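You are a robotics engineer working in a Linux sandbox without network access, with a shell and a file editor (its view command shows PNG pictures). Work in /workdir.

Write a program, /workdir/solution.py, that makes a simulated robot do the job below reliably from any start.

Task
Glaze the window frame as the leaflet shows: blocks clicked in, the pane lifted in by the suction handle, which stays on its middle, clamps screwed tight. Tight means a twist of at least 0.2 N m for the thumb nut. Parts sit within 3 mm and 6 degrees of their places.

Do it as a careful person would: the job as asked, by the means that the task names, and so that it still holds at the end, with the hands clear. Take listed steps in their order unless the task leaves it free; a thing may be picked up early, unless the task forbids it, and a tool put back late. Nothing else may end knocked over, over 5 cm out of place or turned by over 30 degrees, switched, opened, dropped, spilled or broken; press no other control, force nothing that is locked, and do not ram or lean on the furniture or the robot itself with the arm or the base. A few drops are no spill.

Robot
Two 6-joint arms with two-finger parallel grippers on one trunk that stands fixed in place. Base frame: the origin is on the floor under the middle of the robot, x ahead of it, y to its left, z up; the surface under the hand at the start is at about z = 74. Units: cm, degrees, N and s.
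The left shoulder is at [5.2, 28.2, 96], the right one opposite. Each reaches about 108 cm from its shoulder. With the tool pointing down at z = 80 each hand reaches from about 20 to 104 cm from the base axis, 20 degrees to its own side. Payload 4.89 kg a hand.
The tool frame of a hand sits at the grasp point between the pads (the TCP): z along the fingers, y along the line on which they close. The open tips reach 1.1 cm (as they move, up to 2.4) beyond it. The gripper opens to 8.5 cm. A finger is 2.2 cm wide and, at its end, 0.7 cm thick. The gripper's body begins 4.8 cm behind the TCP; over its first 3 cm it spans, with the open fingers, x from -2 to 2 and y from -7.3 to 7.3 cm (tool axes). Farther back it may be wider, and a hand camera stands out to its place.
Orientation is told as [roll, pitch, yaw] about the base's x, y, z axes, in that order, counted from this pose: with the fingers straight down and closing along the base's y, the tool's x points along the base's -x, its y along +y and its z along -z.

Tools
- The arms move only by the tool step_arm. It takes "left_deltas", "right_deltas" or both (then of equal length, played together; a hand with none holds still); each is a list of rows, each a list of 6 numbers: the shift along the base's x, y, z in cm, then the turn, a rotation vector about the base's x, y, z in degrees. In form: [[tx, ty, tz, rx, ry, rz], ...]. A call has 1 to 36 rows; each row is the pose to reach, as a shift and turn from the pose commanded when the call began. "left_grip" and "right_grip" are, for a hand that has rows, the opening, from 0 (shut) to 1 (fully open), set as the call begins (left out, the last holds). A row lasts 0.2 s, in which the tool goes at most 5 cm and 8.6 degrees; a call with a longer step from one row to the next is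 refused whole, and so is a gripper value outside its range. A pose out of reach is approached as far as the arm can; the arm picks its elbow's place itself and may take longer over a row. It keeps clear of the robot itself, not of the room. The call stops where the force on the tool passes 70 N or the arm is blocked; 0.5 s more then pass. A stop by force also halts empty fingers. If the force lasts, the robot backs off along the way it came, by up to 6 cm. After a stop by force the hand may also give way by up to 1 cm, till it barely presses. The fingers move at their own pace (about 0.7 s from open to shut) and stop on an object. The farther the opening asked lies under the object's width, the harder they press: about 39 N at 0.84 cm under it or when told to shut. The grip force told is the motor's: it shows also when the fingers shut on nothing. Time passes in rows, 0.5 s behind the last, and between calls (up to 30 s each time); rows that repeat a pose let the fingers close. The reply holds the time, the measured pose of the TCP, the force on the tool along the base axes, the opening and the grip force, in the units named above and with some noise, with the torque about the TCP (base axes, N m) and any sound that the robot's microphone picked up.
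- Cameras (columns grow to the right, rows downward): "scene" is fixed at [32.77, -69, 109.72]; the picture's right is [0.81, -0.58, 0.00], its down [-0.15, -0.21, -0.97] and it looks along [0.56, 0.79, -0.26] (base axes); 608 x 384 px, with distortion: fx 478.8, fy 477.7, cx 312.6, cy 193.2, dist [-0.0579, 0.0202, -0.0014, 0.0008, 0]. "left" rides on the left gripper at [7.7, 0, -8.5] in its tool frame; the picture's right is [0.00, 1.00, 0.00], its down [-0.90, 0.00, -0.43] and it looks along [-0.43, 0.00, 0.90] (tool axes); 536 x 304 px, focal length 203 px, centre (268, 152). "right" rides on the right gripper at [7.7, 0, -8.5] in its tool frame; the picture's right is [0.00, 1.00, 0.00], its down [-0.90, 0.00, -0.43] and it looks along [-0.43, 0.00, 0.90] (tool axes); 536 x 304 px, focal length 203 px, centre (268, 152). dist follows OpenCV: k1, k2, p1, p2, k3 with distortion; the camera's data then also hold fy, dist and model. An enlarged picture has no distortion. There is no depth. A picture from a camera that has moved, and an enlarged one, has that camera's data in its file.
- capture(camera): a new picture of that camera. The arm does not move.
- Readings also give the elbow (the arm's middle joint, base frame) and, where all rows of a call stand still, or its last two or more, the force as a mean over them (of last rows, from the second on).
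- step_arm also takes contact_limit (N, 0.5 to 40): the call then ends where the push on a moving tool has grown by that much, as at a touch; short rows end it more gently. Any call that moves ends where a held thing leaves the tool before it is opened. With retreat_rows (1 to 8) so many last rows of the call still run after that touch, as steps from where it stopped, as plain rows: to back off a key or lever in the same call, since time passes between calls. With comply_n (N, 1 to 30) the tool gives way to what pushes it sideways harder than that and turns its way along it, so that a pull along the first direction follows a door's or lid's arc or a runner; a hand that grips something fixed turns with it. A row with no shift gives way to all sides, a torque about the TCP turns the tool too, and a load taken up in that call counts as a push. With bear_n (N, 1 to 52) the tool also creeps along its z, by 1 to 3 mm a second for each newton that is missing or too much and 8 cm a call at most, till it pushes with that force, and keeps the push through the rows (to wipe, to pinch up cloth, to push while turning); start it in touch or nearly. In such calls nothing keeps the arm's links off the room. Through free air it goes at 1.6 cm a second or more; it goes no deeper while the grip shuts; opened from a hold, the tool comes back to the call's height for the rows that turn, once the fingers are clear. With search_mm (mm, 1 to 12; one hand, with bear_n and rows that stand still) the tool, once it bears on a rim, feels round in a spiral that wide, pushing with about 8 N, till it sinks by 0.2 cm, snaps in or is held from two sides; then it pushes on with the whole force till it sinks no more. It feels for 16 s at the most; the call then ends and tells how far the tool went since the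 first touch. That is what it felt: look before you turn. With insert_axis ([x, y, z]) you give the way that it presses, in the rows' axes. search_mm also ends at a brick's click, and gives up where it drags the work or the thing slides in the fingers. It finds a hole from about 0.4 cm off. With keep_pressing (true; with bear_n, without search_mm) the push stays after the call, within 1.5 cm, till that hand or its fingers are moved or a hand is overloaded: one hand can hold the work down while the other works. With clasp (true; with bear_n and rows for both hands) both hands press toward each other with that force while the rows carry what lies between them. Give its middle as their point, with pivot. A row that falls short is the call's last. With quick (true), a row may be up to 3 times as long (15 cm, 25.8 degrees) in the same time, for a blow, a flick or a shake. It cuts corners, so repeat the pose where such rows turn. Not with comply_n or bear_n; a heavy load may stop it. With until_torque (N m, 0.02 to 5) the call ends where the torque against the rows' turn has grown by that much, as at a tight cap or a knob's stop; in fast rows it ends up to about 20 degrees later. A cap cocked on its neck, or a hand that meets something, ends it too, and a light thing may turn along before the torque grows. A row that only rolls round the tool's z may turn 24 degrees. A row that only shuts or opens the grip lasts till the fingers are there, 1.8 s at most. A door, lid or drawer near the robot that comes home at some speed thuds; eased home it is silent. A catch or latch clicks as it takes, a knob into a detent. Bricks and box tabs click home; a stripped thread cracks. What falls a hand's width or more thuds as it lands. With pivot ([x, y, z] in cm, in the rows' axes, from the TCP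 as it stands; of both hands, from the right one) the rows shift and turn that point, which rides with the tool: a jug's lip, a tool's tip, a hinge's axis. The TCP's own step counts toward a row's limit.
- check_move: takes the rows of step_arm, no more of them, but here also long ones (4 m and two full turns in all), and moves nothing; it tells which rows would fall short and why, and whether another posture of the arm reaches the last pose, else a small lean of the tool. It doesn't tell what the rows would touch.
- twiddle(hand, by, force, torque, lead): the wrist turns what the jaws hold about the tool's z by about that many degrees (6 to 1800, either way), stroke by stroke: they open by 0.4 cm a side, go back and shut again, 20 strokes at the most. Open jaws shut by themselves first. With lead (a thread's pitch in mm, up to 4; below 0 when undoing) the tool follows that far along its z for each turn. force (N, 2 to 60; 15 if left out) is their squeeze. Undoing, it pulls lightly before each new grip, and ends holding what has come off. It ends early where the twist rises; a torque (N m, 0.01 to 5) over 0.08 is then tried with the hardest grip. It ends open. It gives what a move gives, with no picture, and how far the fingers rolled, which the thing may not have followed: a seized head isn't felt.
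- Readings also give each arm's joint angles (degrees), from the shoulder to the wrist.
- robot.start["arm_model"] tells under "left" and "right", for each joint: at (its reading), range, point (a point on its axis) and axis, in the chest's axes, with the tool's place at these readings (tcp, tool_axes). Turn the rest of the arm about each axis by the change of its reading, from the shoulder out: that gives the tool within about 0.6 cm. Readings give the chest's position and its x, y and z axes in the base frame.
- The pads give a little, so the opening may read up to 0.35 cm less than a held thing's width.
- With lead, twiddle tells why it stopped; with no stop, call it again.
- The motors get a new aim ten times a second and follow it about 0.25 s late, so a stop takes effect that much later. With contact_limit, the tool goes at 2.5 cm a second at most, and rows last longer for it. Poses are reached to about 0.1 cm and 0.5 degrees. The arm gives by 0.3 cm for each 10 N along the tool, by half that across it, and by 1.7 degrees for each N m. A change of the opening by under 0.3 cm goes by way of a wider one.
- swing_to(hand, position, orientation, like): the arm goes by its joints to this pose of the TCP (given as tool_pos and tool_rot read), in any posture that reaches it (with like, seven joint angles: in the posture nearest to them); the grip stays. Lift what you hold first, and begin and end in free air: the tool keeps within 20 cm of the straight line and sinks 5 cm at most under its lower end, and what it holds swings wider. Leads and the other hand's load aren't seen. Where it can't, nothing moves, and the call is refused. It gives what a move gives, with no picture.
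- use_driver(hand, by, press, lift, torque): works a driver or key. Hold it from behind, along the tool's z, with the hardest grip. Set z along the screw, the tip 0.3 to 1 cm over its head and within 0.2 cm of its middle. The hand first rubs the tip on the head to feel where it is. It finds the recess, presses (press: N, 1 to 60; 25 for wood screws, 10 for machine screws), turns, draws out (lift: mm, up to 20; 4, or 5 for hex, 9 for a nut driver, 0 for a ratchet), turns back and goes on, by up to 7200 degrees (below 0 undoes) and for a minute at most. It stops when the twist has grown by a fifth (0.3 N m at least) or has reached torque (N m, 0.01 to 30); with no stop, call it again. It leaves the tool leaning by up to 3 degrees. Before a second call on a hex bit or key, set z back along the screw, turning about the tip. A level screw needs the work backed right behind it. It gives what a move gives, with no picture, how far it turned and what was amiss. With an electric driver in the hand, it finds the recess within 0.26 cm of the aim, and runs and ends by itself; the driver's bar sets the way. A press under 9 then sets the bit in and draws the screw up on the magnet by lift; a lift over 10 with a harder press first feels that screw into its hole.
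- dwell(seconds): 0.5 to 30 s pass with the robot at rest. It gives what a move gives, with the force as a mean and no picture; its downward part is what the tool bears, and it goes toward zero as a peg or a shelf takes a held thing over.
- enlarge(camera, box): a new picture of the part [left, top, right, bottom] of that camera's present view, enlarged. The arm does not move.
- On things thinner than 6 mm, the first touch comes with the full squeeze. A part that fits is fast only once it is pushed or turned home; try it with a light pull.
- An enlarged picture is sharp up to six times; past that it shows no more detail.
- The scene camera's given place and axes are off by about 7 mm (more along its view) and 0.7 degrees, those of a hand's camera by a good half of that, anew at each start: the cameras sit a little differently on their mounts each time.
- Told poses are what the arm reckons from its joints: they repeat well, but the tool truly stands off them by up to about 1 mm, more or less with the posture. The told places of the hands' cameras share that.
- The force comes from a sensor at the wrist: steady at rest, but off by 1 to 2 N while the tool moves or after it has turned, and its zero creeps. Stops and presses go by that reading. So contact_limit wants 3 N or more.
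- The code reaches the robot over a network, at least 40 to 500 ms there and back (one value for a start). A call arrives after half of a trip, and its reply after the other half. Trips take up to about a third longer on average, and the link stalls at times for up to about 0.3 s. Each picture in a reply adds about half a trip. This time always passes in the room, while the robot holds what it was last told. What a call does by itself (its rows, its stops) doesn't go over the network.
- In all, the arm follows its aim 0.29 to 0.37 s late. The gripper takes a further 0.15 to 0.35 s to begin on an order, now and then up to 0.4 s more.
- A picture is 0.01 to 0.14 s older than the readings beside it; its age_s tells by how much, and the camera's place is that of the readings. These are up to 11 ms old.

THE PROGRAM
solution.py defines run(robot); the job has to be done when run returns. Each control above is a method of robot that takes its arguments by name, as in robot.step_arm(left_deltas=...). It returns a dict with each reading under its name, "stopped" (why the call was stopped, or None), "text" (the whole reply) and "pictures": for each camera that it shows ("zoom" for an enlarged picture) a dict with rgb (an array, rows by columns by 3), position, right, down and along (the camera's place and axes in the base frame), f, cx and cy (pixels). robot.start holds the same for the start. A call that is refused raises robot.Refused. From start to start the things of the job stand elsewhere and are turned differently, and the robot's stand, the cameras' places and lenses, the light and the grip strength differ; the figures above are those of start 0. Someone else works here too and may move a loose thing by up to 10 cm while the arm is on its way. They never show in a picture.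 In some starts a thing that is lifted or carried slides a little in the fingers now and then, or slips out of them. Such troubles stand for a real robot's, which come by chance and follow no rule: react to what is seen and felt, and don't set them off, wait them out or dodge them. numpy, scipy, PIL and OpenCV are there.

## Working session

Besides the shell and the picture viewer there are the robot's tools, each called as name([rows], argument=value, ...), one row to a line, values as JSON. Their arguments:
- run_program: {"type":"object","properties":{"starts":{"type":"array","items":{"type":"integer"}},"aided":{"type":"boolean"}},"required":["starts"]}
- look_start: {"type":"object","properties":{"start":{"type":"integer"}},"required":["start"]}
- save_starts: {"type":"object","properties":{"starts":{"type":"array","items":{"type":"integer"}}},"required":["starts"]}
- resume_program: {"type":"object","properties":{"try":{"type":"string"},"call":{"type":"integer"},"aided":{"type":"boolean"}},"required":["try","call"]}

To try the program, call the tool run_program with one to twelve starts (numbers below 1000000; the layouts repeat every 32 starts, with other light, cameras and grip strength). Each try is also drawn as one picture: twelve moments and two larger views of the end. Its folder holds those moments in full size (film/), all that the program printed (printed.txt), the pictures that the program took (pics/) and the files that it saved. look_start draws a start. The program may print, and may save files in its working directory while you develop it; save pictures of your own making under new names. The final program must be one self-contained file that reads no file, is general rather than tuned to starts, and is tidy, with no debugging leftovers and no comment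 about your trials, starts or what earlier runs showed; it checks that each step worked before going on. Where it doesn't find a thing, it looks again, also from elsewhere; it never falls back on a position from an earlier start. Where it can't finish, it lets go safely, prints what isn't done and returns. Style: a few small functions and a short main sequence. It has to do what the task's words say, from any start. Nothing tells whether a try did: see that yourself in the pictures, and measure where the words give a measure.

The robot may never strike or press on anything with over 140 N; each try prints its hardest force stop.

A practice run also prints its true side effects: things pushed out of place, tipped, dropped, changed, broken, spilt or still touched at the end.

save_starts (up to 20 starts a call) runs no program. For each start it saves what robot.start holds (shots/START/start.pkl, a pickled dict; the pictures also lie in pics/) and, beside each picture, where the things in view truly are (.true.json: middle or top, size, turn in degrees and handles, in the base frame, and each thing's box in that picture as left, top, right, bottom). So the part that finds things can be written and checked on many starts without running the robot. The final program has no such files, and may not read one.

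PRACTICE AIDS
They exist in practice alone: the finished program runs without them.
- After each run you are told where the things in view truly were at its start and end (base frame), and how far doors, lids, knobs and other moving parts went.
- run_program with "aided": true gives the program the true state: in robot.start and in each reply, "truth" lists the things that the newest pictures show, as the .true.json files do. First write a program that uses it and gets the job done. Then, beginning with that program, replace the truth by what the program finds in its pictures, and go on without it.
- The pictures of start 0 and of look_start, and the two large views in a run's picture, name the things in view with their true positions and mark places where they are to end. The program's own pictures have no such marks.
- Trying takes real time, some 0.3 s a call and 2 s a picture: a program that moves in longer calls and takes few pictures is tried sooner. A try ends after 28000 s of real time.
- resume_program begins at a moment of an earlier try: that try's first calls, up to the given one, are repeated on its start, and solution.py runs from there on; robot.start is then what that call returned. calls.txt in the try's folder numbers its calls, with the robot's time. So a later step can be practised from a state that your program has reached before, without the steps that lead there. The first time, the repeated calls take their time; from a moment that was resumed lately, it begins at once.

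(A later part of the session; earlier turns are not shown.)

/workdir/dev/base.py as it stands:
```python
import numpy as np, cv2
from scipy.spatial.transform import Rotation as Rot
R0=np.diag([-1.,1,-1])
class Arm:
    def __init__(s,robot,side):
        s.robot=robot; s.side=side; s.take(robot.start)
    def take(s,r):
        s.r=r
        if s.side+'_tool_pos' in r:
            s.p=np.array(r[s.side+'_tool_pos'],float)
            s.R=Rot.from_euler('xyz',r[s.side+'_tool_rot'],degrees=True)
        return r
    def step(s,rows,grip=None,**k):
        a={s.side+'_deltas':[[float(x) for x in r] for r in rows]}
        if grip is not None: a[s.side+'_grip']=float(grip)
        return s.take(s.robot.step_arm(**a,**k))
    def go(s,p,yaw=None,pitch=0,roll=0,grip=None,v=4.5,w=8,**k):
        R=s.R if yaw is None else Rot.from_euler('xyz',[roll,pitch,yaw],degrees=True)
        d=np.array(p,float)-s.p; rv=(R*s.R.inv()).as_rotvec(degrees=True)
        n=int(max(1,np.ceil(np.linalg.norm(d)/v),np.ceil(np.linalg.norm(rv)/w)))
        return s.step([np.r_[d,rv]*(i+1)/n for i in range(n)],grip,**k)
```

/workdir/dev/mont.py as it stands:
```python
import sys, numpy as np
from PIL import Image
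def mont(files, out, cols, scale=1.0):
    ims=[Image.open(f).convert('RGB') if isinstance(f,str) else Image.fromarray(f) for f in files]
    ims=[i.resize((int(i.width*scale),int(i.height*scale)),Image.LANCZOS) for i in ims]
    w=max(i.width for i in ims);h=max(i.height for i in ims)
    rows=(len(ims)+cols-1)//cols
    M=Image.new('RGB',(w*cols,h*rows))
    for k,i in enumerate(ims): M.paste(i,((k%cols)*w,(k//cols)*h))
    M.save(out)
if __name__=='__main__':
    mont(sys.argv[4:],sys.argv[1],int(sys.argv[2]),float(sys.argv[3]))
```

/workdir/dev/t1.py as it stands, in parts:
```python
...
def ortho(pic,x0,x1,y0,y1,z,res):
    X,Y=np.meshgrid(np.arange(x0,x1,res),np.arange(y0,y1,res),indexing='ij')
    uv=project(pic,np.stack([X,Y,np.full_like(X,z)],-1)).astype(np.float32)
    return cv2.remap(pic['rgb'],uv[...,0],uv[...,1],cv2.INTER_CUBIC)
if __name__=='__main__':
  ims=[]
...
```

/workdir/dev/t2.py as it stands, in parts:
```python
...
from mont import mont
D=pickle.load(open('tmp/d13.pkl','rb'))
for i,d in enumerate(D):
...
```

View /workdir/tmp/m.png

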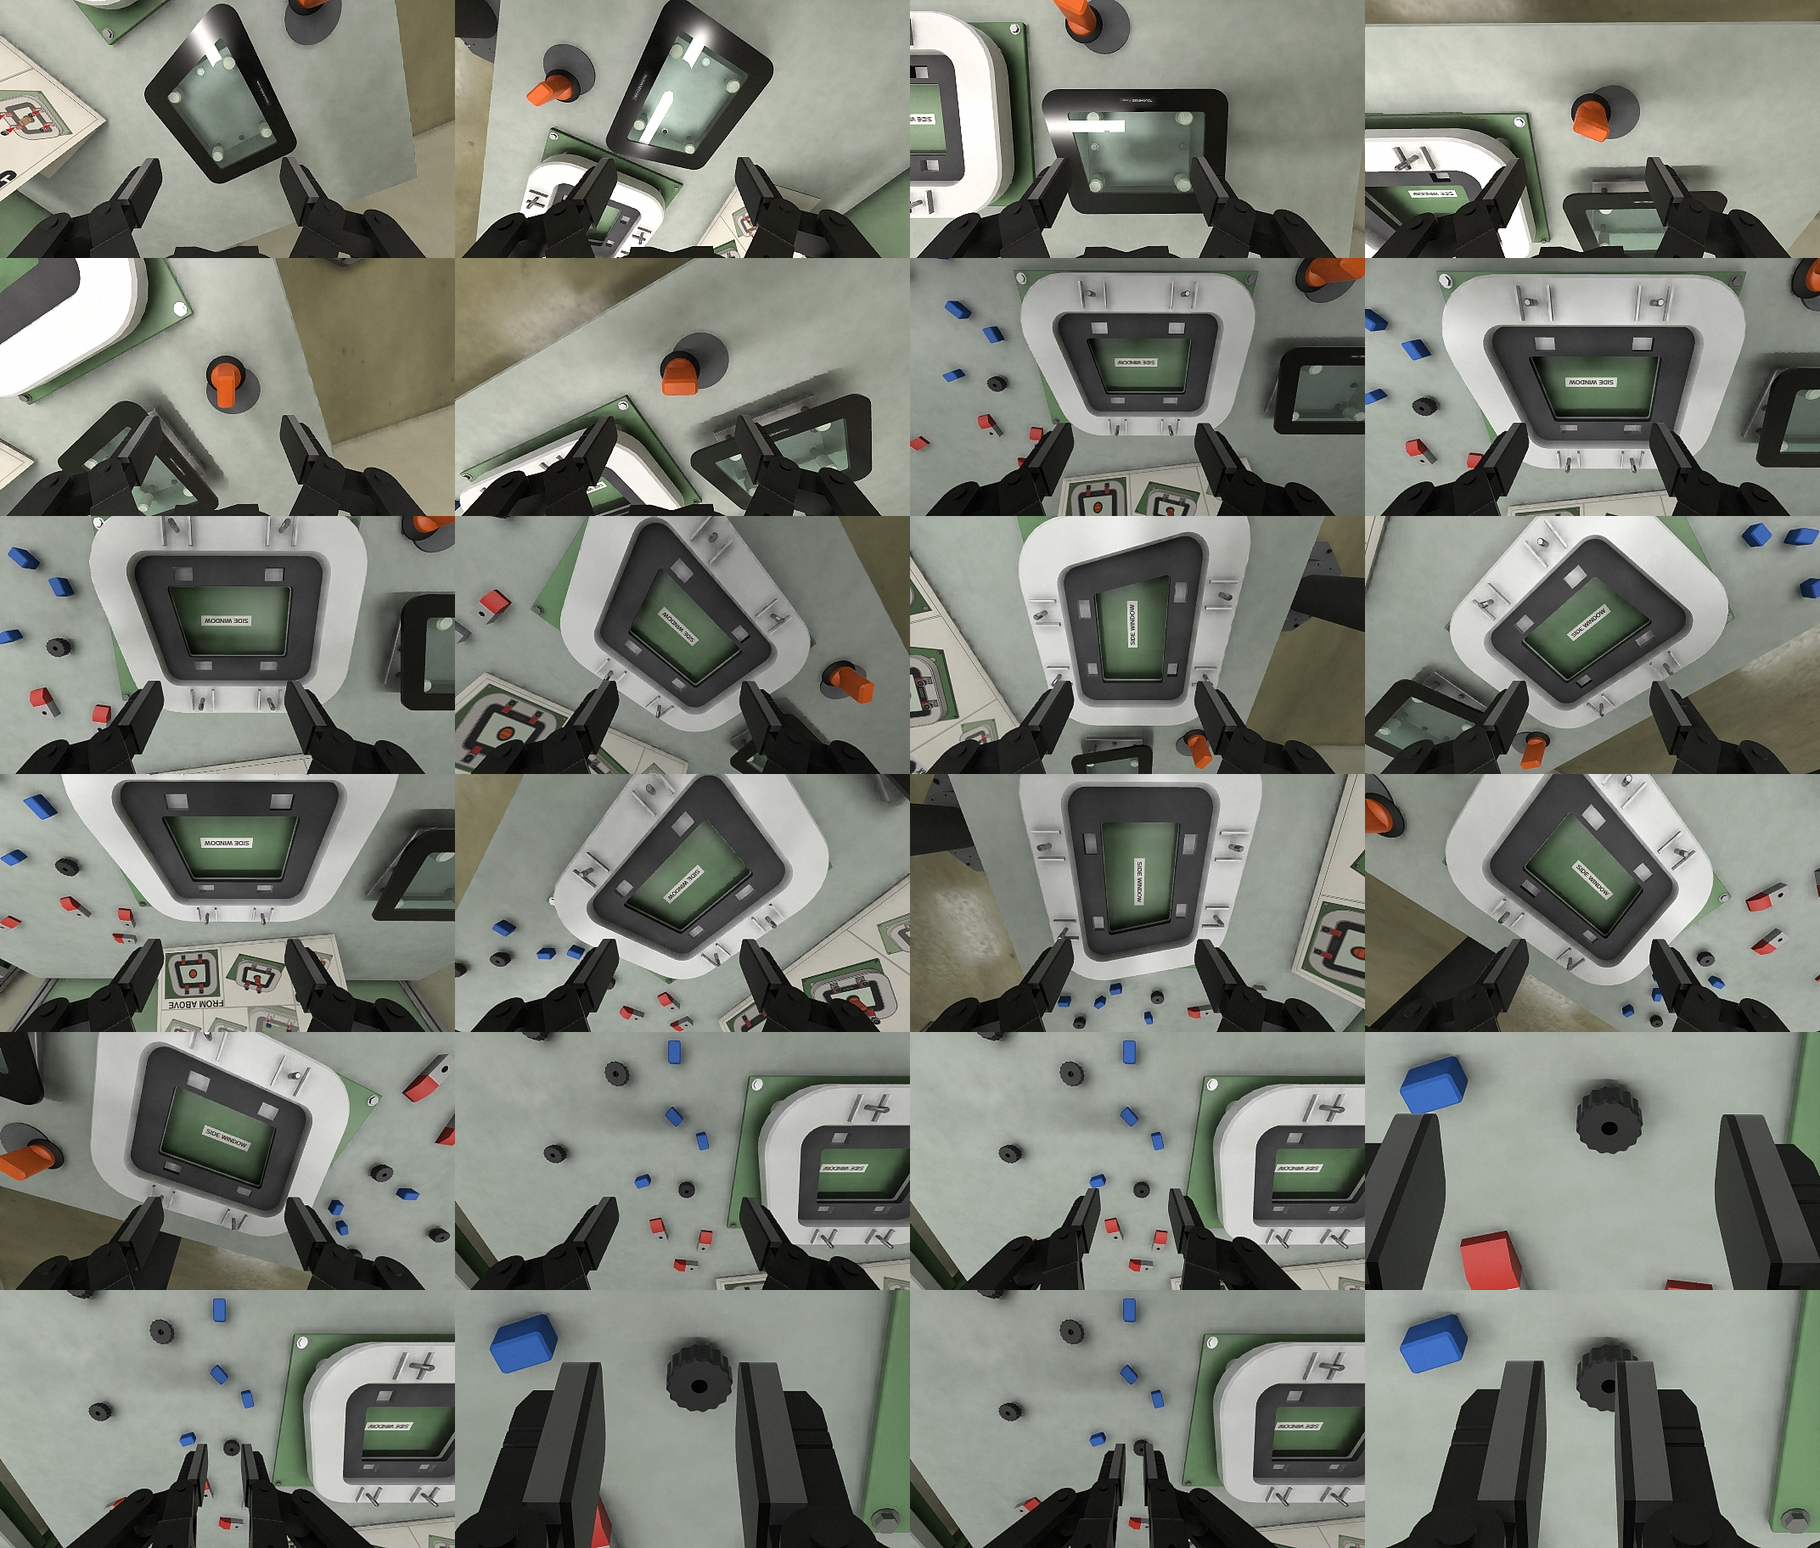

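```bash
cd /workdir; cat > dev/t3.py <<'E'
from t1 import *
from mont import mont
D=pickle.load(open('tmp/d13.pkl','rb'))
def grid(im,x0,y0,res):
    im=im.copy()
    for x in range(int(np.ceil(x0)),int(x0+im.shape[0]*res)+1):
        r=int(round((x-x0)/res)); 
        if r<im.shape[0]:
            im[r,::4]=(255,255,0) if x%5==0 else (0,160,255); cv2.putText(im,str(x),(0,r),0,0.35,(255,0,0))
    for y in range(int(np.ceil(y0)),int(y0+im.shape[1]*res)+1):
        c=int(round((y-y0)/res))
        if c<im.shape[1]:
            im[::4,c]=(255,255,0) if y%5==0 else (0,160,255); cv2.putText(im,str(y),(c,10),0,0.35,(255,0,0))
    return im
if __name__=='__main__':
    ims=[grid(ortho(D[i]['pic'],67,93,-19,8,78.3,0.033),67,-19,0.033) for i in (10,27)]
    mont(ims,'tmp/m.png',2)
E
python3 dev/t3.py
```

```text
(no output)
```

View /workdir/tmp/m.png

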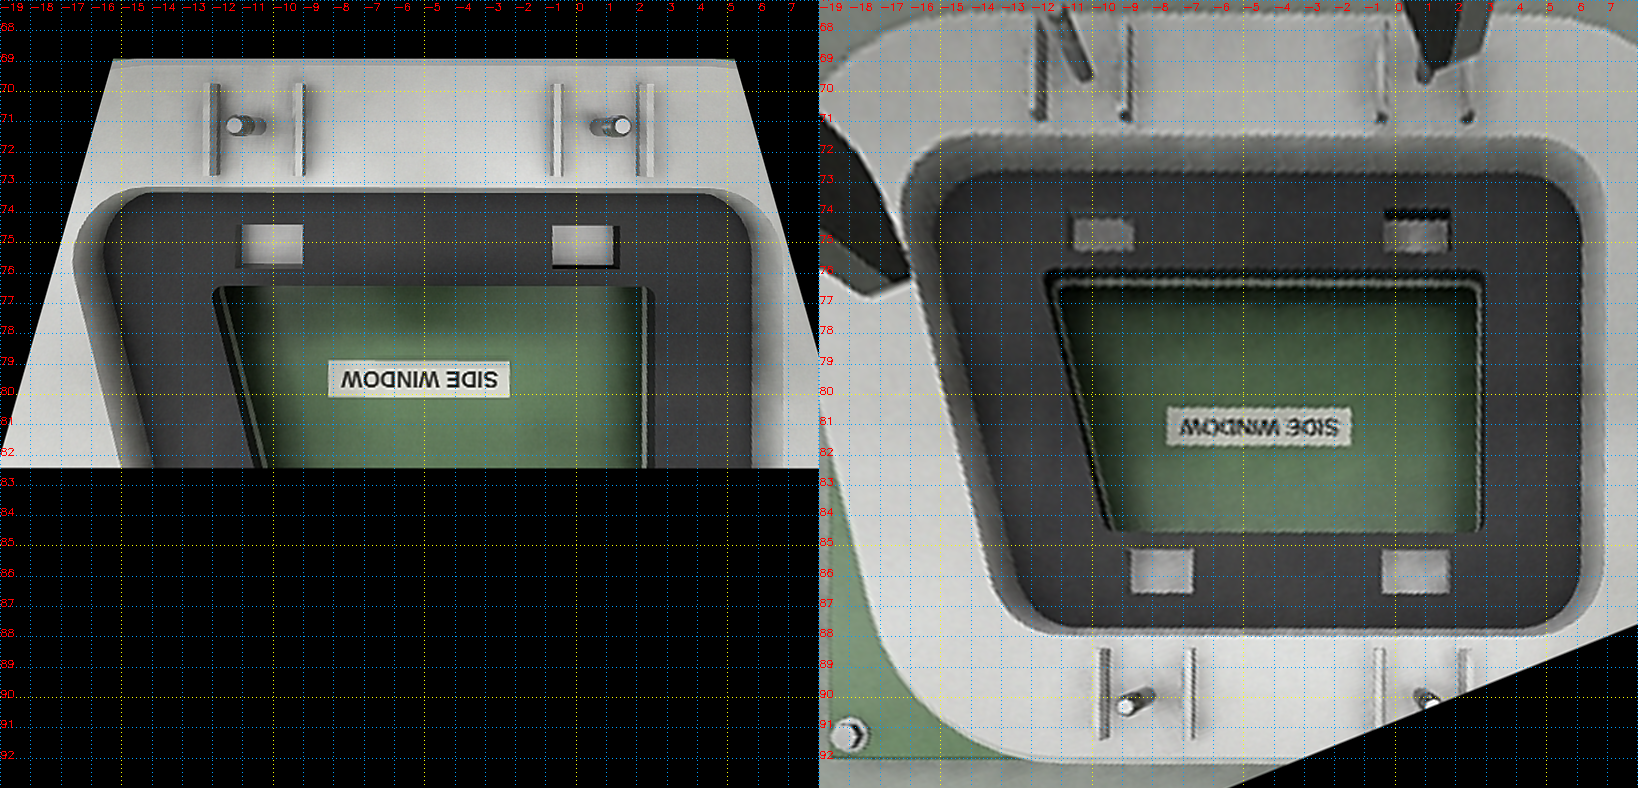

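```bash
cd /workdir; cat > dev/fit0.py <<'E'
import pickle,numpy as np,cv2
from scipy.spatial.transform import Rotation as Rot
from scipy.optimize import least_squares
from scipy.ndimage import map_coordinates,gaussian_filter1d
from mont import mont
np.set_printoptions(precision=3,suppress=True,linewidth=200)
def campose(pic,c):
    A=np.stack([pic['right'],pic['down'],pic['along']],1)
    A=Rot.from_matrix(A).as_matrix()
    return pic['position']+A@c[:3], A@Rot.from_rotvec(c[3:6],degrees=True).as_matrix()
def proj(pic,c,P):
    p,A=campose(pic,c); d=(P-p)@A
    return d[...,:2]/d[...,2:]*pic['f']*(1+c[6])+[pic['cx']-.5,pic['cy']-.5]
def rounded(cent,r,ns=(14,5)):
    P=[];N=[];n=len(cent)
    nor=[]
    for i in range(n):
        t=cent[(i+1)%n]-cent[i];t=t/np.linalg.norm(t);nor.append(np.array([t[1],-t[0]]))
    for i in range(n):
        for s in (np.arange(ns[0])+.5)/ns[0] if ns[1] else np.linspace(.25,.75,ns[0]):
            P.append(cent[i]+(cent[(i+1)%n]-cent[i])*s+r*nor[i]);N.append(nor[i])
        a0=np.arctan2(*nor[i][::-1]);a1=a0+(np.arctan2(*nor[(i+1)%n][::-1])-a0)%(2*np.pi)
        for s in (np.arange(ns[1])+.5)/max(ns[1],1):
            a=a0+(a1-a0)*s;m=np.array([np.cos(a),np.sin(a)]);P.append(cent[(i+1)%n]+r*m);N.append(m)
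    return np.array(P),np.array(N)
def search(gray,uv,nn,rng):
    s=np.arange(-rng-2,rng+2.01,0.5)
    t=nn[:,::-1]*[1,-1]
    prof=0
    for k in(-1,0,1):
        q=uv[:,None]+k*t[:,None]+s[None,:,None]*nn[:,None]
        prof=prof+map_coordinates(gray,[q[...,1],q[...,0]],order=1,mode='nearest')/3
    g=gaussian_filter1d(prof,1.5,axis=1,order=1)
    i=np.argmax(g[:,4:-4],1)+4;k=np.arange(len(uv))
    a,b,c=g[k,i-1],g[k,i],g[k,i+1]
    off=s[i]+0.25*np.clip((a-c)/(a-2*b+c-1e-9),-1,1)
    lo=prof[k,i-4];hi=prof[k,i+4]
    ok=(hi>lo*1.35)&(hi-lo>15)&(uv[:,0]>4)&(uv[:,1]>4)&(uv[:,0]<gray.shape[1]-5)&(uv[:,1]<gray.shape[0]-5)
    return uv+off[:,None]*nn,ok
def model(m,eye):
    x0,y0,zg,hx,hy,s0,s1,r,hw,dp,px,pw,pl,ya,yb,yc,yd=m
    P,N=rounded(np.array([[hx-r,s1],[hx-r,hy-r],[-hx+r,hy-r],[-hx+r,s0]]),r)
    lo=[zg]*len(P);hi=[zg+hw]*len(P);pol=[1]*len(P)
    for x,y in((-px,ya),(-px,yb),(px,yc),(px,yd)):
        p,n=rounded(np.array([[pw,-pl],[pw,pl],[-pw,pl],[-pw,-pl]])+[x,y],0,(4,0))
        P=np.r_[P,p];N=np.r_[N,n];lo+=[zg-dp]*16;hi+=[zg]*16;pol+=[-1]*16
    P=P+[x0,y0]
    facing=((P-eye[:2])*N).sum(1)>0
    return np.c_[P,np.where(facing,lo,hi)],np.c_[N*np.array(pol)[:,None],np.zeros(len(P))]
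def imnormal(pic,c,P,N):
    uv=proj(pic,c,P);T=np.cross(N,[0,0,1])
    t=proj(pic,c,P+.01*T)-uv;t/=np.linalg.norm(t,axis=1)[:,None]
    nn=t[:,::-1]*[1,-1];nn*=np.sign((nn*(proj(pic,c,P+.01*N)-uv)).sum(1))[:,None]
    return uv,nn
if __name__=='__main__':
    D=pickle.load(open('tmp/d13.pkl','rb'))
    V=[d['pic'] for d in D[7:29]]
    G=[v['rgb'].astype(float).mean(2) for v in V]
    m=np.array([80.5,-5,78,7.7,11.2,-8.4,-6,2.6,.6,.5,5.6,.75,1.15,-5.4,5.4,-3,5.4]);c=np.zeros(7);b=0
    for rng in (14,10,6,4,3,2,2):
        obs=[]
        for v,g in zip(V,G):
            eye=campose(v,c)[0];P,N=model(m,eye);uv,nn=imnormal(v,c,P,N)
            q,ok=search(g,uv,nn,rng*v['f']/400 if rng>4 else rng)
            ok&=(uv[:,1]-v['cy'])/v['f']<0.17
            obs.append((eye,q,nn,ok))
        def res(x,split=False):
            out=[]
            for v,(eye,q,nn,ok) in zip(V,obs):
                P,_=model(x[8:],eye)
                out.append((((proj(v,x[:7],P)-q)*nn).sum(1)+x[7])[ok])
            return out if split else np.concatenate(out+[[(x[12]-x[11]-3.5)*100]])
        s=least_squares(res,np.r_[c,b,m],loss='cauchy',f_scale=rng/6,max_nfev=12)
        c,b,m=s.x[:7],s.x[7],s.x[8:]
        print(rng,np.median(abs(s.fun)),c,b,m)
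    print([round(np.median(abs(r)),2) for r in res(s.x,True)])
    for i,(v,(eye,q,nn,ok)) in enumerate(zip(V,obs)):
        P,_=model(m,eye)
        t=least_squares(lambda d:(((proj(v,c,P+d)-q)*nn).sum(1)+b)[ok],np.zeros(3),loss='cauchy',f_scale=.3)
        print(i,t.x,np.median(abs(t.fun)).round(2),ok.sum())
    pickle.dump((c,m),open('tmp/fit13.pkl','wb'))
E
time python3 dev/fit0.py
```

```text
14 0.27951820615680006 [ 0.166 -0.321 -0.063  0.175  0.114 -0.092  0.003] 0.031295149119545736 [80.537 -4.994 78.105  7.58  11.076 -8.691 -6.312  2.381  0.62   0.752  5.67   0.744  1.142 -4.951  5.589 -2.954  5.606]
10 0.18675297544480093 [ 0.229 -0.263 -0.068  0.313 -0.02  -0.152 -0.001] -0.026973935944796964 [80.538 -4.981 78.088  7.602 11.102 -9.262 -6.513  2.124  0.718  0.755  5.694  0.741  1.145 -4.975  5.603 -2.979  5.619]
6 0.17033339070164 [ 0.25  -0.257 -0.028  0.32  -0.072 -0.17  -0.003] -0.03679313723345513 [80.538 -4.975 78.077  7.606 11.106 -9.309 -6.537  2.123  0.816  0.739  5.697  0.738  1.141 -4.985  5.601 -2.991  5.612]
4 0.15557257660003285 [ 0.251 -0.261 -0.027  0.315 -0.073 -0.168 -0.004] -0.038847944040627434 [80.539 -4.972 78.067  7.613 11.113 -9.305 -6.534  2.129  0.849  0.738  5.7    0.738  1.14  -4.992  5.602 -2.997  5.609]
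3 0.14993877611731654 [ 0.25  -0.26  -0.03   0.319 -0.071 -0.169 -0.004] -0.04089642070281427 [80.539 -4.971 78.061  7.615 11.115 -9.305 -6.531  2.132  0.864  0.735  5.702  0.737  1.139 -4.996  5.602 -2.999  5.607]
2 0.14283149219346486 [ 0.248 -0.257 -0.033  0.326 -0.065 -0.168 -0.004] -0.045718970503209916 [80.539 -4.97  78.057  7.618 11.118 -9.303 -6.526  2.135  0.88   0.733  5.703  0.736  1.137 -4.999  5.603 -3.001  5.603]
2 0.14230054856267627 [ 0.247 -0.257 -0.035  0.327 -0.064 -0.168 -0.004] -0.045697783408404705 [80.539 -4.97  78.056  7.618 11.118 -9.303 -6.526  2.135  0.88   0.732  5.703  0.736  1.137 -4.999  5.603 -3.001  5.603]
[np.float64(0.14), np.float64(0.15), np.float64(0.15), np.float64(0.13), np.float64(0.09), np.float64(0.12), np.float64(0.11), np.float64(0.1), np.float64(0.19), np.float64(0.28), np.float64(0.08), np.float64(0.09), np.float64(0.17), np.float64(0.2), np.float64(0.22), np.float64(0.39), np.float64(0.12), np.float64(0.33), np.float64(0.08), np.float64(0.19), np.float64(0.09), np.float64(0.1)]
0 [-0.017 -0.011  0.009] 0.11 138
1 [ 0.002 -0.012 -0.014] 0.1 100
2 [-0.014 -0.01   0.024] 0.11 79
3 [-0.006 -0.003  0.007] 0.1 70
4 [0.001 0.001 0.001] 0.09 118
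5 [-0.004 -0.001 -0.007] 0.09 74
6 [-0.001  0.025 -0.022] 0.13 95
7 [ 0.     0.007 -0.008] 0.11 69
8 [ 0.008 -0.041  0.018] 0.1 92
9 [ 0.011 -0.018 -0.006] 0.1 42
10 [0.005 0.001 0.01 ] 0.07 85
11 [ 0.003 -0.003  0.   ] 0.06 72
12 [-0.     0.009  0.016] 0.11 134
13 [-0.004  0.011  0.003] 0.1 102
14 [0.022 0.01  0.024] 0.06 111
15 [0.021 0.009 0.011] 0.06 82
16 [-0.014 -0.004 -0.01 ] 0.09 114
17 [-0.017 -0.014 -0.014] 0.08 79
18 [0.007 0.003 0.003] 0.06 103
19 [ 0.005 -0.001 -0.018] 0.07 87
20 [-0.005 -0.001 -0.003] 0.08 113
21 [-0.009 -0.002 -0.003] 0.08 90
real	0m40.429s
user	0m43.754s
sys	0m0.130s
```

```bash
cd /workdir; cat > dev/t4.py <<'E'
from fit0 import *
from t3 import grid
D=pickle.load(open('tmp/d13.pkl','rb'))
c,m=pickle.load(open('tmp/fit13.pkl','rb'))
def orth(pic,x0,x1,y0,y1,z,res):
    X,Y=np.meshgrid(np.arange(x0,x1,res),np.arange(y0,y1,res),indexing='ij')
    uv=proj(pic,c,np.stack([X+m[0],Y+m[1],np.full_like(X,z+m[2])],-1)).astype(np.float32)
    return grid(cv2.remap(pic['rgb'],uv[...,0],uv[...,1],cv2.INTER_CUBIC),x0,y0,res)
def side(pic,y,x0,x1,z0,z1,res):
    Z,X=np.meshgrid(np.arange(-z1,-z0,res),np.arange(x0,x1,res),indexing='ij')
    uv=proj(pic,c,np.stack([X+m[0],np.full_like(X,y+m[1]),-Z+m[2]],-1)).astype(np.float32)
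    return grid(cv2.remap(pic['rgb'],uv[...,0],uv[...,1],cv2.INTER_CUBIC),-z1,x0,res)
mont([orth(D[16]['pic'],-12,12,-13,5,0,0.03),side(D[16]['pic'],-5,-13,-5,-1,5,.011),side(D[23]['pic'],-5,-13,-5,-1,5,.011),orth(D[10]['pic'],-12,-4,-8,8,1.6,0.02)],'tmp/m.png',2)
E
python3 dev/t4.py
```

```text
(no output)
```

View /workdir/tmp/m.png

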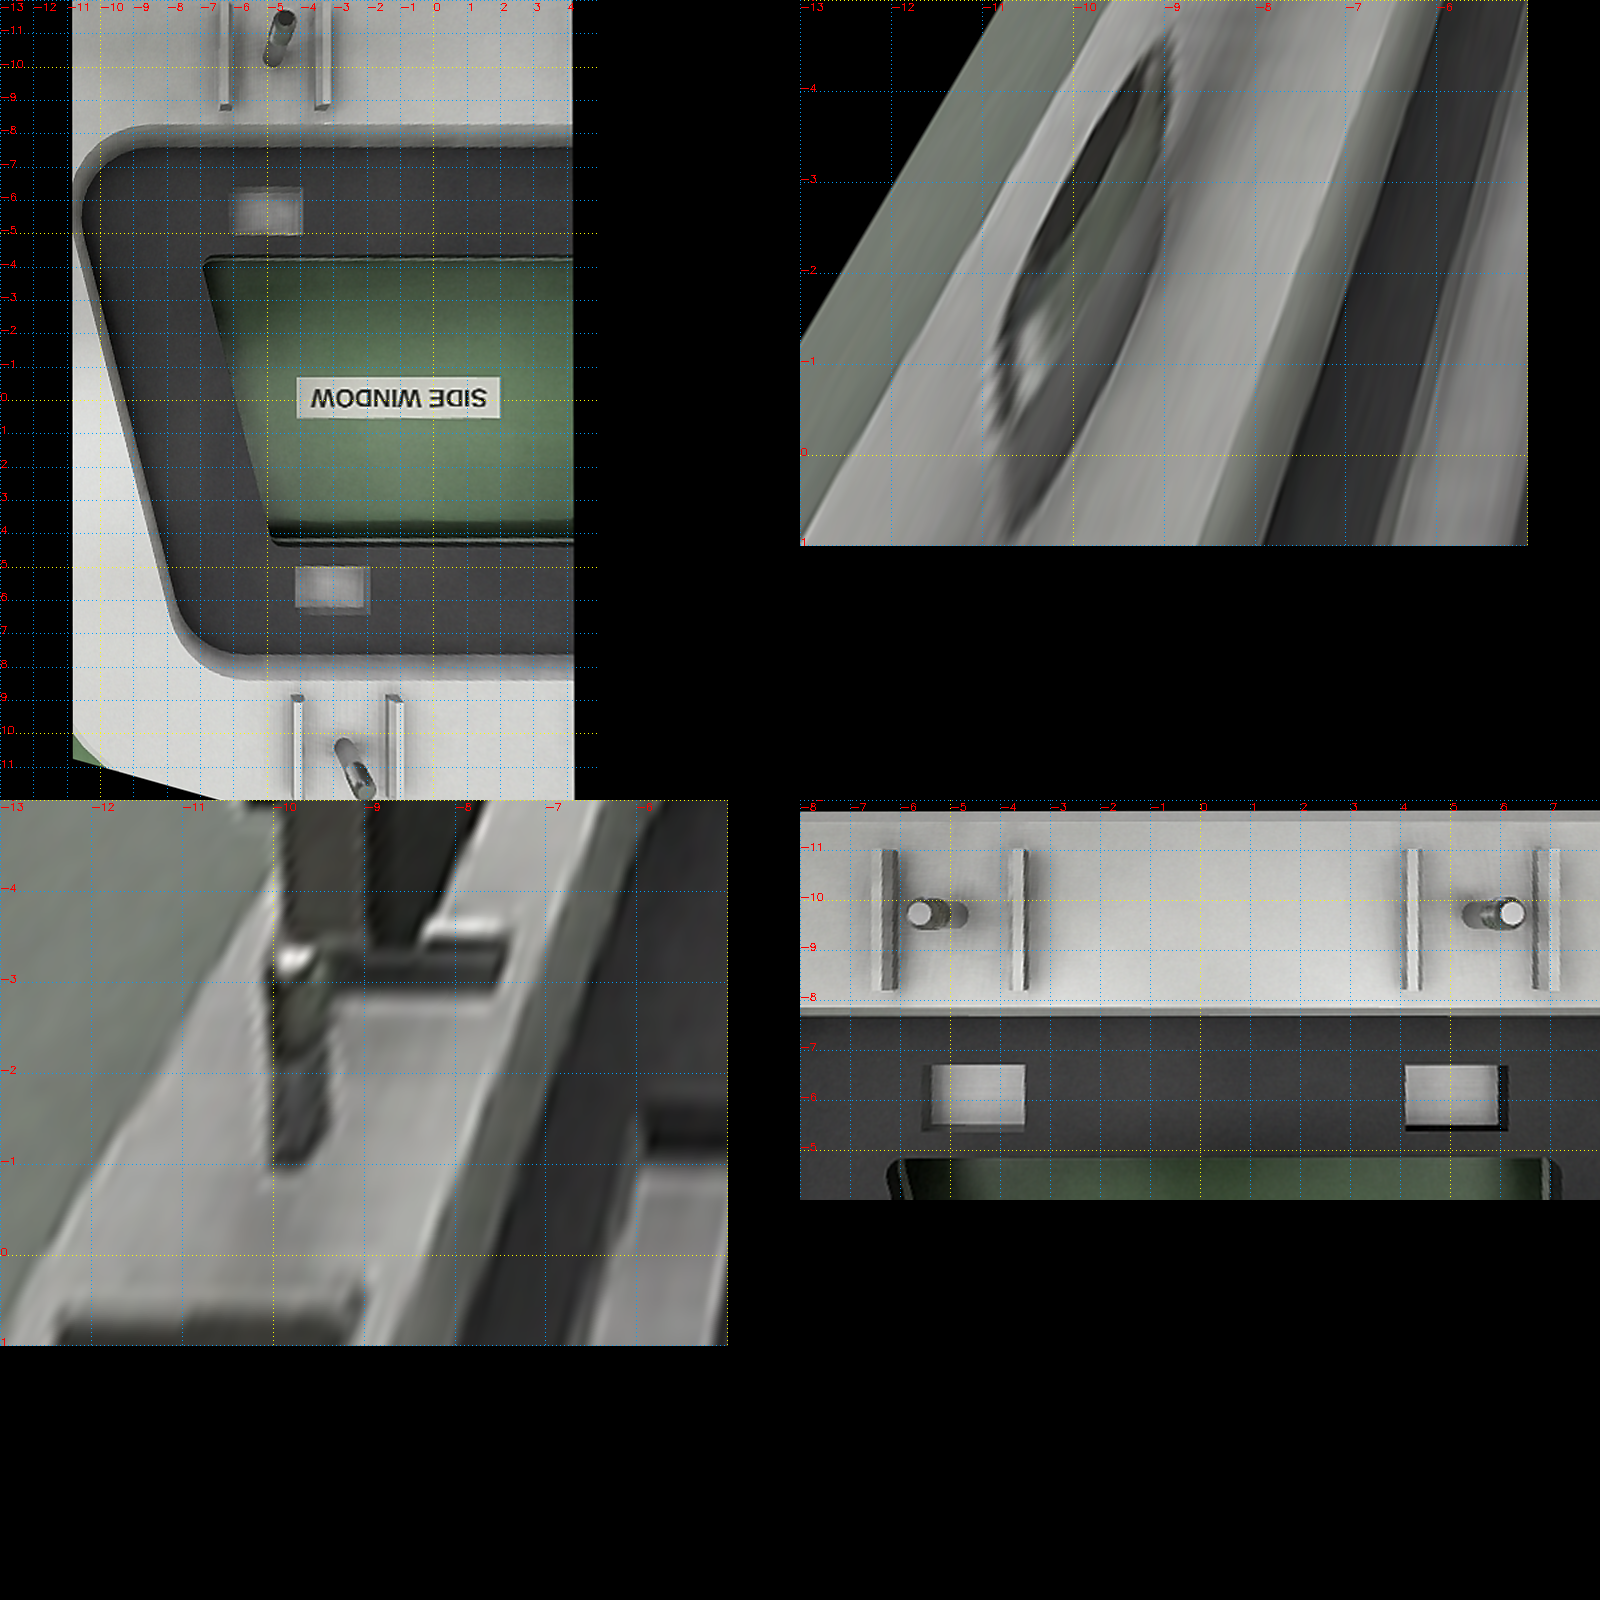

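```bash
cd /workdir; cat > dev/t5.py <<'E'
from fit0 import *
from t3 import grid
D=pickle.load(open('tmp/d13.pkl','rb'))
c,m=pickle.load(open('tmp/fit13.pkl','rb'))
for x,y in((-9.7,-5),(-9.7,5.6),(9.7,-3),(9.7,5.6)):
    P=m[:3]+[x,y,3.25];obs=[]
    for d in D[7:29]:
        v=d['pic'];uv=proj(v,c,P);r=int(0.25*v['f']/np.linalg.norm(P-v['position']))+1
        u,w=np.round(uv).astype(int)
        if min(u,w)<r+1 or u>534-r or w>302-r: continue
        g=v['rgb'][w-r:w+r+1,u-r:u+r+1].mean(2); bg=np.median(v['rgb'][max(0,w-4*r):w+4*r,max(0,u-4*r):u+4*r])
        if g.max()<bg*1.15 or bg<100: continue
        k=np.clip(g-bg*1.05,0,None);yy,xx=np.mgrid[-r:r+1,-r:r+1]
        obs.append((v,np.array([u+(k*xx).sum()/k.sum(),w+(k*yy).sum()/k.sum()])))
    if len(obs)>1:
        s=least_squares(lambda p:np.concatenate([proj(v,c,p)-q for v,q in obs]),P,loss='cauchy',f_scale=.4)
        print(len(obs),s.x-m[:3],np.median(abs(s.fun)))
im=cv2.imread('runs/003_start13/pics/005_zoom.png')[...,::-1]
src=(np.float32([[1368,584],[1435,567],[1441,776],[1523,749]])-[851,537])/1.4
res=0.035
dst=(np.float32([[5.6,9.7],[-3,9.7],[5.6,-9.7],[-5,-9.7]])+14)/res
H=cv2.getPerspectiveTransform(np.float32(src),np.float32(dst))
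o=cv2.warpPerspective(im,H,(800,800),flags=cv2.INTER_CUBIC)
mont([grid(o,-14,-14,res)],'tmp/m.png',1)
E
python3 dev/t5.py
```

```text
11 [-9.686 -4.882  3.709] 0.8931785013554219
12 [-9.704  5.629  3.207] 1.4765172335239427
13 [ 9.679 -3.009  3.397] 0.8439327876409095
11 [9.793 5.589 2.952] 0.7034240140903307
```

View /workdir/tmp/m.png

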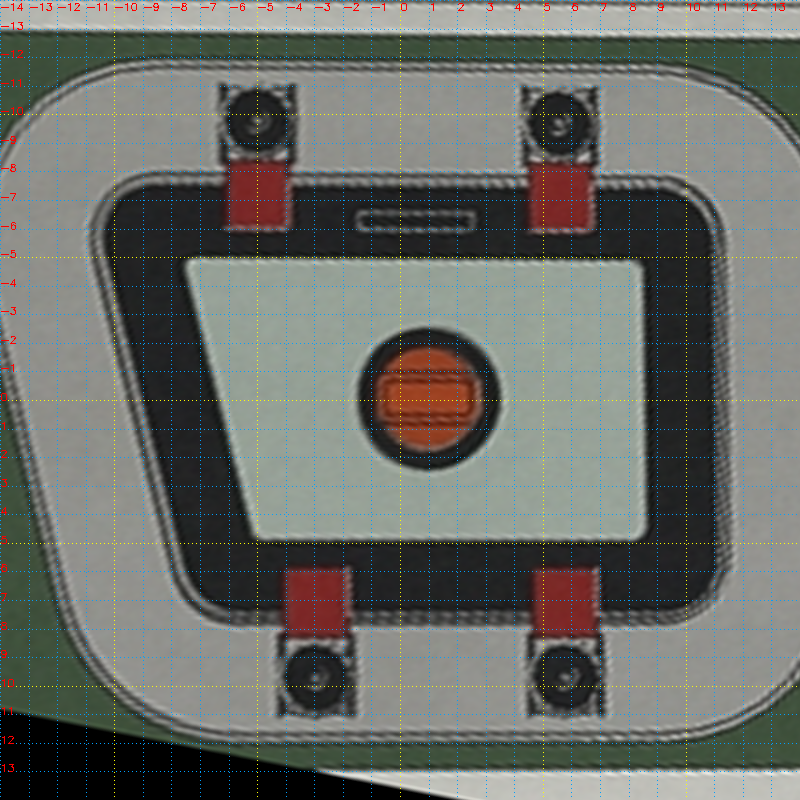

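```bash
cd /workdir; cat >> dev/base.py <<'E'
import pickle
D=[]
STD=('clock','left_','right_','chest','left joints','right joints')
def say(A,tag):
    r=A.r;h=A.side
    extra=' | '.join(l for l in r['text'].split('\n') if not l.startswith(STD))
    print(tag,'t',r.get('clock'),r[h+'_tool_pos'],r[h+'_tool_rot'],'F',r[h+'_contact_force'],'T',r[h+'_ft_torque'],'w',r[h+'_width'],r[h+'_finger_force'],extra)
def snap(A,box=None,name=None):
    c=A.robot.capture(camera=A.side) if box is None else A.robot.enlarge(camera=A.side,box=box)
    pic=list(c['pictures'].values())[0]
    D.append(dict(pic=pic,r={k:v for k,v in A.r.items() if k not in('pictures','truth')},side=A.side,box=box,truth=c.get('truth')))
    pickle.dump(D,open('data.pkl','wb'))
    if name:
        T=[t for t in c['truth'] if name in t['name']]
        if T:
            t=min(T,key=lambda t:np.linalg.norm(np.array(t['centre'])-A.p)); print('   truth',{k:v for k,v in t.items() if k not in('name','size','box')}); return t
Z=[[0]*6]
BOX=[179,140,357,241]
E
cat dev/base.py > solution.py; cat >> solution.py <<'E'
def run(robot):
    L=Arm(robot,'left'); R=Arm(robot,'right')
    L.go([60,40,100],0)
    F=np.array([80.5,-5,78])
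    R.go([65.3,-30.7,82],89,grip=0.45); R.go([65.3,-30.7,82],89); snap(R,[134,80,402,232],'block')
    R.go([65.3,-30.7,77.35],89); R.step(Z,0); say(R,'grip'); snap(R,BOX,'block')
    R.go([65.3,-30.7,86],89); say(R,'lift'); snap(R,BOX,'block')
    P=F+[-5.7,-5,0]
    R.go(P+[0,0,8],0); R.go(P+[0,0,4],0); R.go(P+[0,0,4],0); say(R,'hover'); snap(R,BOX,'block')
    R.go(P+[0,0,2],0,v=0.2,contact_limit=4); say(R,'touch'); snap(R,BOX,'block')
    for n in (6,12,20,30):
        R.step(Z*5,bear_n=n); say(R,f'bear {n}')
    snap(R,BOX,'block')
    R.step([[0,0,.05*i,0,0,0] for i in (1,2,3,3,3)]); say(R,'pull')
    R.step(Z,0.36); say(R,'open'); R.go(P+[0,0,8]); snap(R,None,'block')
    R.go([60,-35,95],0)
    # handle
    H=np.array([67.8,19.4,79.0])
    L.go(H+[0,0,8],64,grip=0.6);L.go(H+[0,0,8],64); snap(L,[134,80,402,232],'handle')
    L.go(H,64); L.step(Z,0); say(L,'grip'); snap(L,[134,100,402,252],'handle')
    L.go(H+[0,0,1],64,v=.2); say(L,'lift');L.go(H+[0,0,8],64); say(L,'lift')
    Q=np.array([84.5,27,78.9+4.7])
    L.go(Q+[0,0,3],90);L.go(Q+[0,0,1],90); say(L,'hover'); snap(L,None,'handle')
    L.go(Q+[0,0,-1],90,v=.2,contact_limit=4); say(L,'touch')
    for n in (6,12,20):
        L.step(Z*5,bear_n=n); say(L,f'bear {n}')
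        L.go(Q+[0,0,1.0],90,v=.3); say(L,'try'); t=snap(L,None,'pane')
        if t['centre'][2]>79: break
        L.go(Q+[0,0,-1],90,v=.2,contact_limit=4); say(L,'touch')
    L.go(Q+[0,0,5],90,v=1); say(L,'lift');snap(L,None,'pane')
E
```

```text
(no output)
```

run_program(starts=[13], aided=true)

```text
start 13: the program ran to its end; ended at 54 s after 42 calls; force stops 0; side effects: sw tool is still touched; picture: runs/005_start13/film.png
truly, at the start (base frame, cm): black-edged pane middle [84.5, 26.3, 78.7], turned -90.0 degrees; suction handle middle [67.8, 19.4, 76.9], turned -116.0 degrees; glass clamp middle [97.0, -25.5, 74.6], turned 81.0 degrees; glass clamp middle [93.9, -34.2, 74.6], turned 104.0 degrees; glass clamp middle [104.4, -29.1, 74.6], turned 171.0 degrees; glass clamp middle [98.9, -51.8, 74.6], turned 27.0 degrees; setting block middle [76.1, -26.9, 74.8], turned -165.0 degrees; thumb nut middle [67.5, -37.6, 74.8], turned 15.0 degrees; setting block middle [72.6, -30.9, 74.8], turned -137.0 degrees; thumb nut middle [84.4, -29.1, 74.8], turned -38.0 degrees; setting block middle [65.3, -30.7, 74.8], turned -1.0 degrees; thumb nut middle [78.0, -48.5, 74.8], turned 121.0 degrees; setting block middle [82.8, -36.1, 74.8], turned -71.0 degrees; thumb nut middle [62.8, -46.0, 74.8], turned -140.0 degrees
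truly, at the end (base frame, cm): black-edged pane middle [84.5, 26.3, 83.8], turned -90.0 degrees; suction handle middle [84.5, 27.0, 86.6], turned -90.0 degrees; glass clamp middle [97.0, -25.5, 74.6], turned 81.0 degrees; glass clamp middle [93.9, -34.2, 74.6], turned 104.0 degrees; glass clamp middle [104.4, -29.1, 74.6], turned 171.0 degrees; glass clamp middle [98.9, -51.8, 74.6], turned 27.0 degrees; setting block middle [76.1, -26.9, 74.8], turned -165.0 degrees; thumb nut middle [67.5, -37.6, 74.8], turned 15.0 degrees; setting block middle [72.6, -30.9, 74.8], turned -137.0 degrees; thumb nut middle [84.4, -29.1, 74.8], turned -38.0 degrees; setting block middle [74.8, -10.0, 77.9], turned -90.0 degrees; thumb nut middle [78.0, -48.5, 74.8], turned 121.0 degrees; setting block middle [82.8, -36.1, 74.8], turned -71.0 degrees; thumb nut middle [62.8, -46.0, 74.8], turned -140.0 degrees; leaflet middle [115.1, 0.0, 87.3], turned -80.0 degrees
e commanded pose now lies on the row's line, as far along as the tool got
   truth {'centre': [74.9, -10.0, 78.5], 'yaw': -90.0, 'tilt': 0, 'foot_top_z': [77.7, 79.3]}
bear 6 t 20.1 [74.76, -9.96, 80.51] [-0.2, 0.3, -0.1] F [-2.6, -1.0, 1.1] T [0.04, 0.09, 0.0] w 2.18 36.4 
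bear 12 t 21.9 [74.73, -9.97, 80.41] [0.0, 0.2, 0.0] F [-8.8, -3.1, 12.3] T [-0.03, 0.17, 0.02] w 2.18 37.5 heard: snap
bear 20 t 23.6 [74.72, -9.98, 80.4] [0.1, 0.1, 0.0] F [-11.1, -2.9, 19.7] T [-0.14, 0.17, 0.0] w 2.18 37.3 
bear 30 t 25.4 [74.8, -9.99, 80.21] [0.1, -0.2, 0.0] F [-9.9, -3.6, 29.0] T [-0.12, 0.18, 0.05] w 2.18 36.9 
   truth {'centre': [74.8, -10.0, 77.9], 'yaw': -90.0, 'tilt': 0, 'foot_top_z': [77.1, 78.7]}
pull t 27.3 [74.8, -9.98, 80.2] [0.1, -0.1, -0.1] F [-9.0, -2.7, 25.7] T [-0.16, 0.24, 0.0] w 2.18 37.0 
open t 29.7 [74.82, -9.98, 80.21] [0.2, 0.0, 0.0] F [-0.4, 0.4, 0.0] T [-0.06, -0.08, 0.02] w 3.07 0.0 heard: pop
   truth {'centre': [74.8, -10.0, 77.9], 'yaw': -90.0, 'tilt': 0, 'foot_top_z': [77.1, 78.7]}
   truth {'centre': [67.8, 19.4, 76.9], 'yaw': -116.0, 'tilt': 0, 'foot_top_z': [74.3, 79.5]}
grip t 39.8 [67.78, 19.36, 78.98] [-0.3, -0.1, 63.6] F [-3.0, 1.0, 0.9] T [-0.1, -0.34, -0.03] w 1.81 36.8 
   truth {'centre': [67.8, 19.4, 76.9], 'yaw': -116.0, 'tilt': 0, 'foot_top_z': [74.3, 79.5]}
lift t 41.9 [67.77, 19.37, 80.0] [0.3, 0.3, 64.1] F [-3.0, 1.1, -0.1] T [-0.14, -0.38, -0.03] w 1.81 36.5 
lift t 43.1 [67.84, 19.43, 87.04] [-0.1, -0.1, 64.1] F [-3.0, 0.8, -0.1] T [-0.09, -0.37, -0.05] w 1.81 36.4 
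hover t 45.8 [84.51, 27.05, 84.69] [-0.2, 0.0, 89.9] F [-4.0, 0.8, -0.1] T [-0.1, -0.53, -0.03] w 1.81 37.0 
   truth {'centre': [84.5, 27.1, 82.6], 'yaw': -90.0, 'tilt': 0, 'foot_top_z': [80.0, 85.2]}
touch t 48.3 [84.45, 27.0, 83.6] [-0.2, 0.0, 89.9] F [0.3, 0.3, 0.5] T [-0.03, 0.04, 0.01] w 1.81 37.2 stopped in row 9 (left hand): the force on the tool changed by as much as was asked; the commanded pose now lies on the row's line, as far along as the tool got
bear 6 t 50.1 [84.45, 27.0, 83.6] [-0.2, 0.0, 89.9] F [-1.0, 0.5, 5.8] T [-0.02, 0.11, 0.01] w 1.81 37.0 
try t 51.6 [84.5, 26.96, 84.19] [-0.2, 0.0, 89.9] F [0.3, 0.3, -3.7] T [-0.04, 0.03, -0.01] w 1.81 36.6 
   truth {'centre': [84.5, 26.3, 79.3], 'yaw': -90.0, 'tilt': 0, 'foot_top_z': [79.1, 79.5]}
lift t 53.5 [84.5, 26.98, 88.73] [0.2, 0.0, 90.2] F [0.4, -0.1, -3.8] T [0.01, 0.06, -0.02] w 1.81 37.2 
   truth {'centre': [84.5, 26.3, 83.8], 'yaw': -90.0, 'tilt': 0, 'foot_top_z': [83.6, 84.1]}
```

```bash
cd /workdir; cat runs/005_start13/printed.txt | head -24
```

```text
   truth {'centre': [65.3, -30.7, 74.8], 'yaw': -1.0, 'tilt': 0, 'foot_top_z': [74.0, 75.6]}
grip t 9.3 [65.29, -30.75, 77.32] [0.2, 0.4, 88.6] F [-1.2, 0.1, 0.0] T [0.03, -0.24, 0.02] w 2.18 37.2 
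   truth {'centre': [65.3, -30.7, 74.8], 'yaw': -1.0, 'tilt': 0, 'foot_top_z': [74.0, 75.6]}
lift t 10.6 [65.31, -30.67, 85.94] [-0.1, -0.1, 89.1] F [-0.5, -0.3, -0.7] T [0.09, -0.14, -0.01] w 2.18 36.0 
   truth {'centre': [65.3, -30.6, 83.5], 'yaw': -1.0, 'tilt': 0, 'foot_top_z': [82.7, 84.3]}
hover t 16.1 [74.79, -10.0, 81.97] [-0.2, 0.2, -0.1] F [0.2, 0.0, 0.7] T [0.01, 0.03, 0.0] w 2.18 36.3 
   truth {'centre': [74.9, -10.0, 79.5], 'yaw': -90.0, 'tilt': 0, 'foot_top_z': [78.7, 80.3]}
touch t 18.2 [74.77, -10.0, 81.0] [-0.2, 0.2, 0.0] F [-0.6, 0.0, 0.7] T [-0.02, 0.02, 0.0] w 2.18 37.3 stopped in row 7 (right hand): the force on the tool changed by as much as was asked; the commanded pose now lies on the row's line, as far along as the tool got
   truth {'centre': [74.9, -10.0, 78.5], 'yaw': -90.0, 'tilt': 0, 'foot_top_z': [77.7, 79.3]}
bear 6 t 20.1 [74.76, -9.96, 80.51] [-0.2, 0.3, -0.1] F [-2.6, -1.0, 1.1] T [0.04, 0.09, 0.0] w 2.18 36.4 
bear 12 t 21.9 [74.73, -9.97, 80.41] [0.0, 0.2, 0.0] F [-8.8, -3.1, 12.3] T [-0.03, 0.17, 0.02] w 2.18 37.5 heard: snap
bear 20 t 23.6 [74.72, -9.98, 80.4] [0.1, 0.1, 0.0] F [-11.1, -2.9, 19.7] T [-0.14, 0.17, 0.0] w 2.18 37.3 
bear 30 t 25.4 [74.8, -9.99, 80.21] [0.1, -0.2, 0.0] F [-9.9, -3.6, 29.0] T [-0.12, 0.18, 0.05] w 2.18 36.9 
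   truth {'centre': [74.8, -10.0, 77.9], 'yaw': -90.0, 'tilt': 0, 'foot_top_z': [77.1, 78.7]}
pull t 27.3 [74.8, -9.98, 80.2] [0.1, -0.1, -0.1] F [-9.0, -2.7, 25.7] T [-0.16, 0.24, 0.0] w 2.18 37.0 
open t 29.7 [74.82, -9.98, 80.21] [0.2, 0.0, 0.0] F [-0.4, 0.4, 0.0] T [-0.06, -0.08, 0.02] w 3.07 0.0 heard: pop
   truth {'centre': [74.8, -10.0, 77.9], 'yaw': -90.0, 'tilt': 0, 'foot_top_z': [77.1, 78.7]}
   truth {'centre': [67.8, 19.4, 76.9], 'yaw': -116.0, 'tilt': 0, 'foot_top_z': [74.3, 79.5]}
grip t 39.8 [67.78, 19.36, 78.98] [-0.3, -0.1, 63.6] F [-3.0, 1.0, 0.9] T [-0.1, -0.34, -0.03] w 1.81 36.8 
   truth {'centre': [67.8, 19.4, 76.9], 'yaw': -116.0, 'tilt': 0, 'foot_top_z': [74.3, 79.5]}
lift t 41.9 [67.77, 19.37, 80.0] [0.3, 0.3, 64.1] F [-3.0, 1.1, -0.1] T [-0.14, -0.38, -0.03] w 1.81 36.5 
lift t 43.1 [67.84, 19.43, 87.04] [-0.1, -0.1, 64.1] F [-3.0, 0.8, -0.1] T [-0.09, -0.37, -0.05] w 1.81 36.4 
hover t 45.8 [84.51, 27.05, 84.69] [-0.2, 0.0, 89.9] F [-4.0, 0.8, -0.1] T [-0.1, -0.53, -0.03] w 1.81 37.0 
   truth {'centre': [84.5, 27.1, 82.6], 'yaw': -90.0, 'tilt': 0, 'foot_top_z': [80.0, 85.2]}
```

```bash
cd /workdir; cp runs/005_start13/data.pkl tmp/d13b.pkl; python3 dev/mont.py tmp/m.png 3 0.9 $(ls runs/005_start13/pics/*.png | tail -n +4)
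```

```text
(no output)
```

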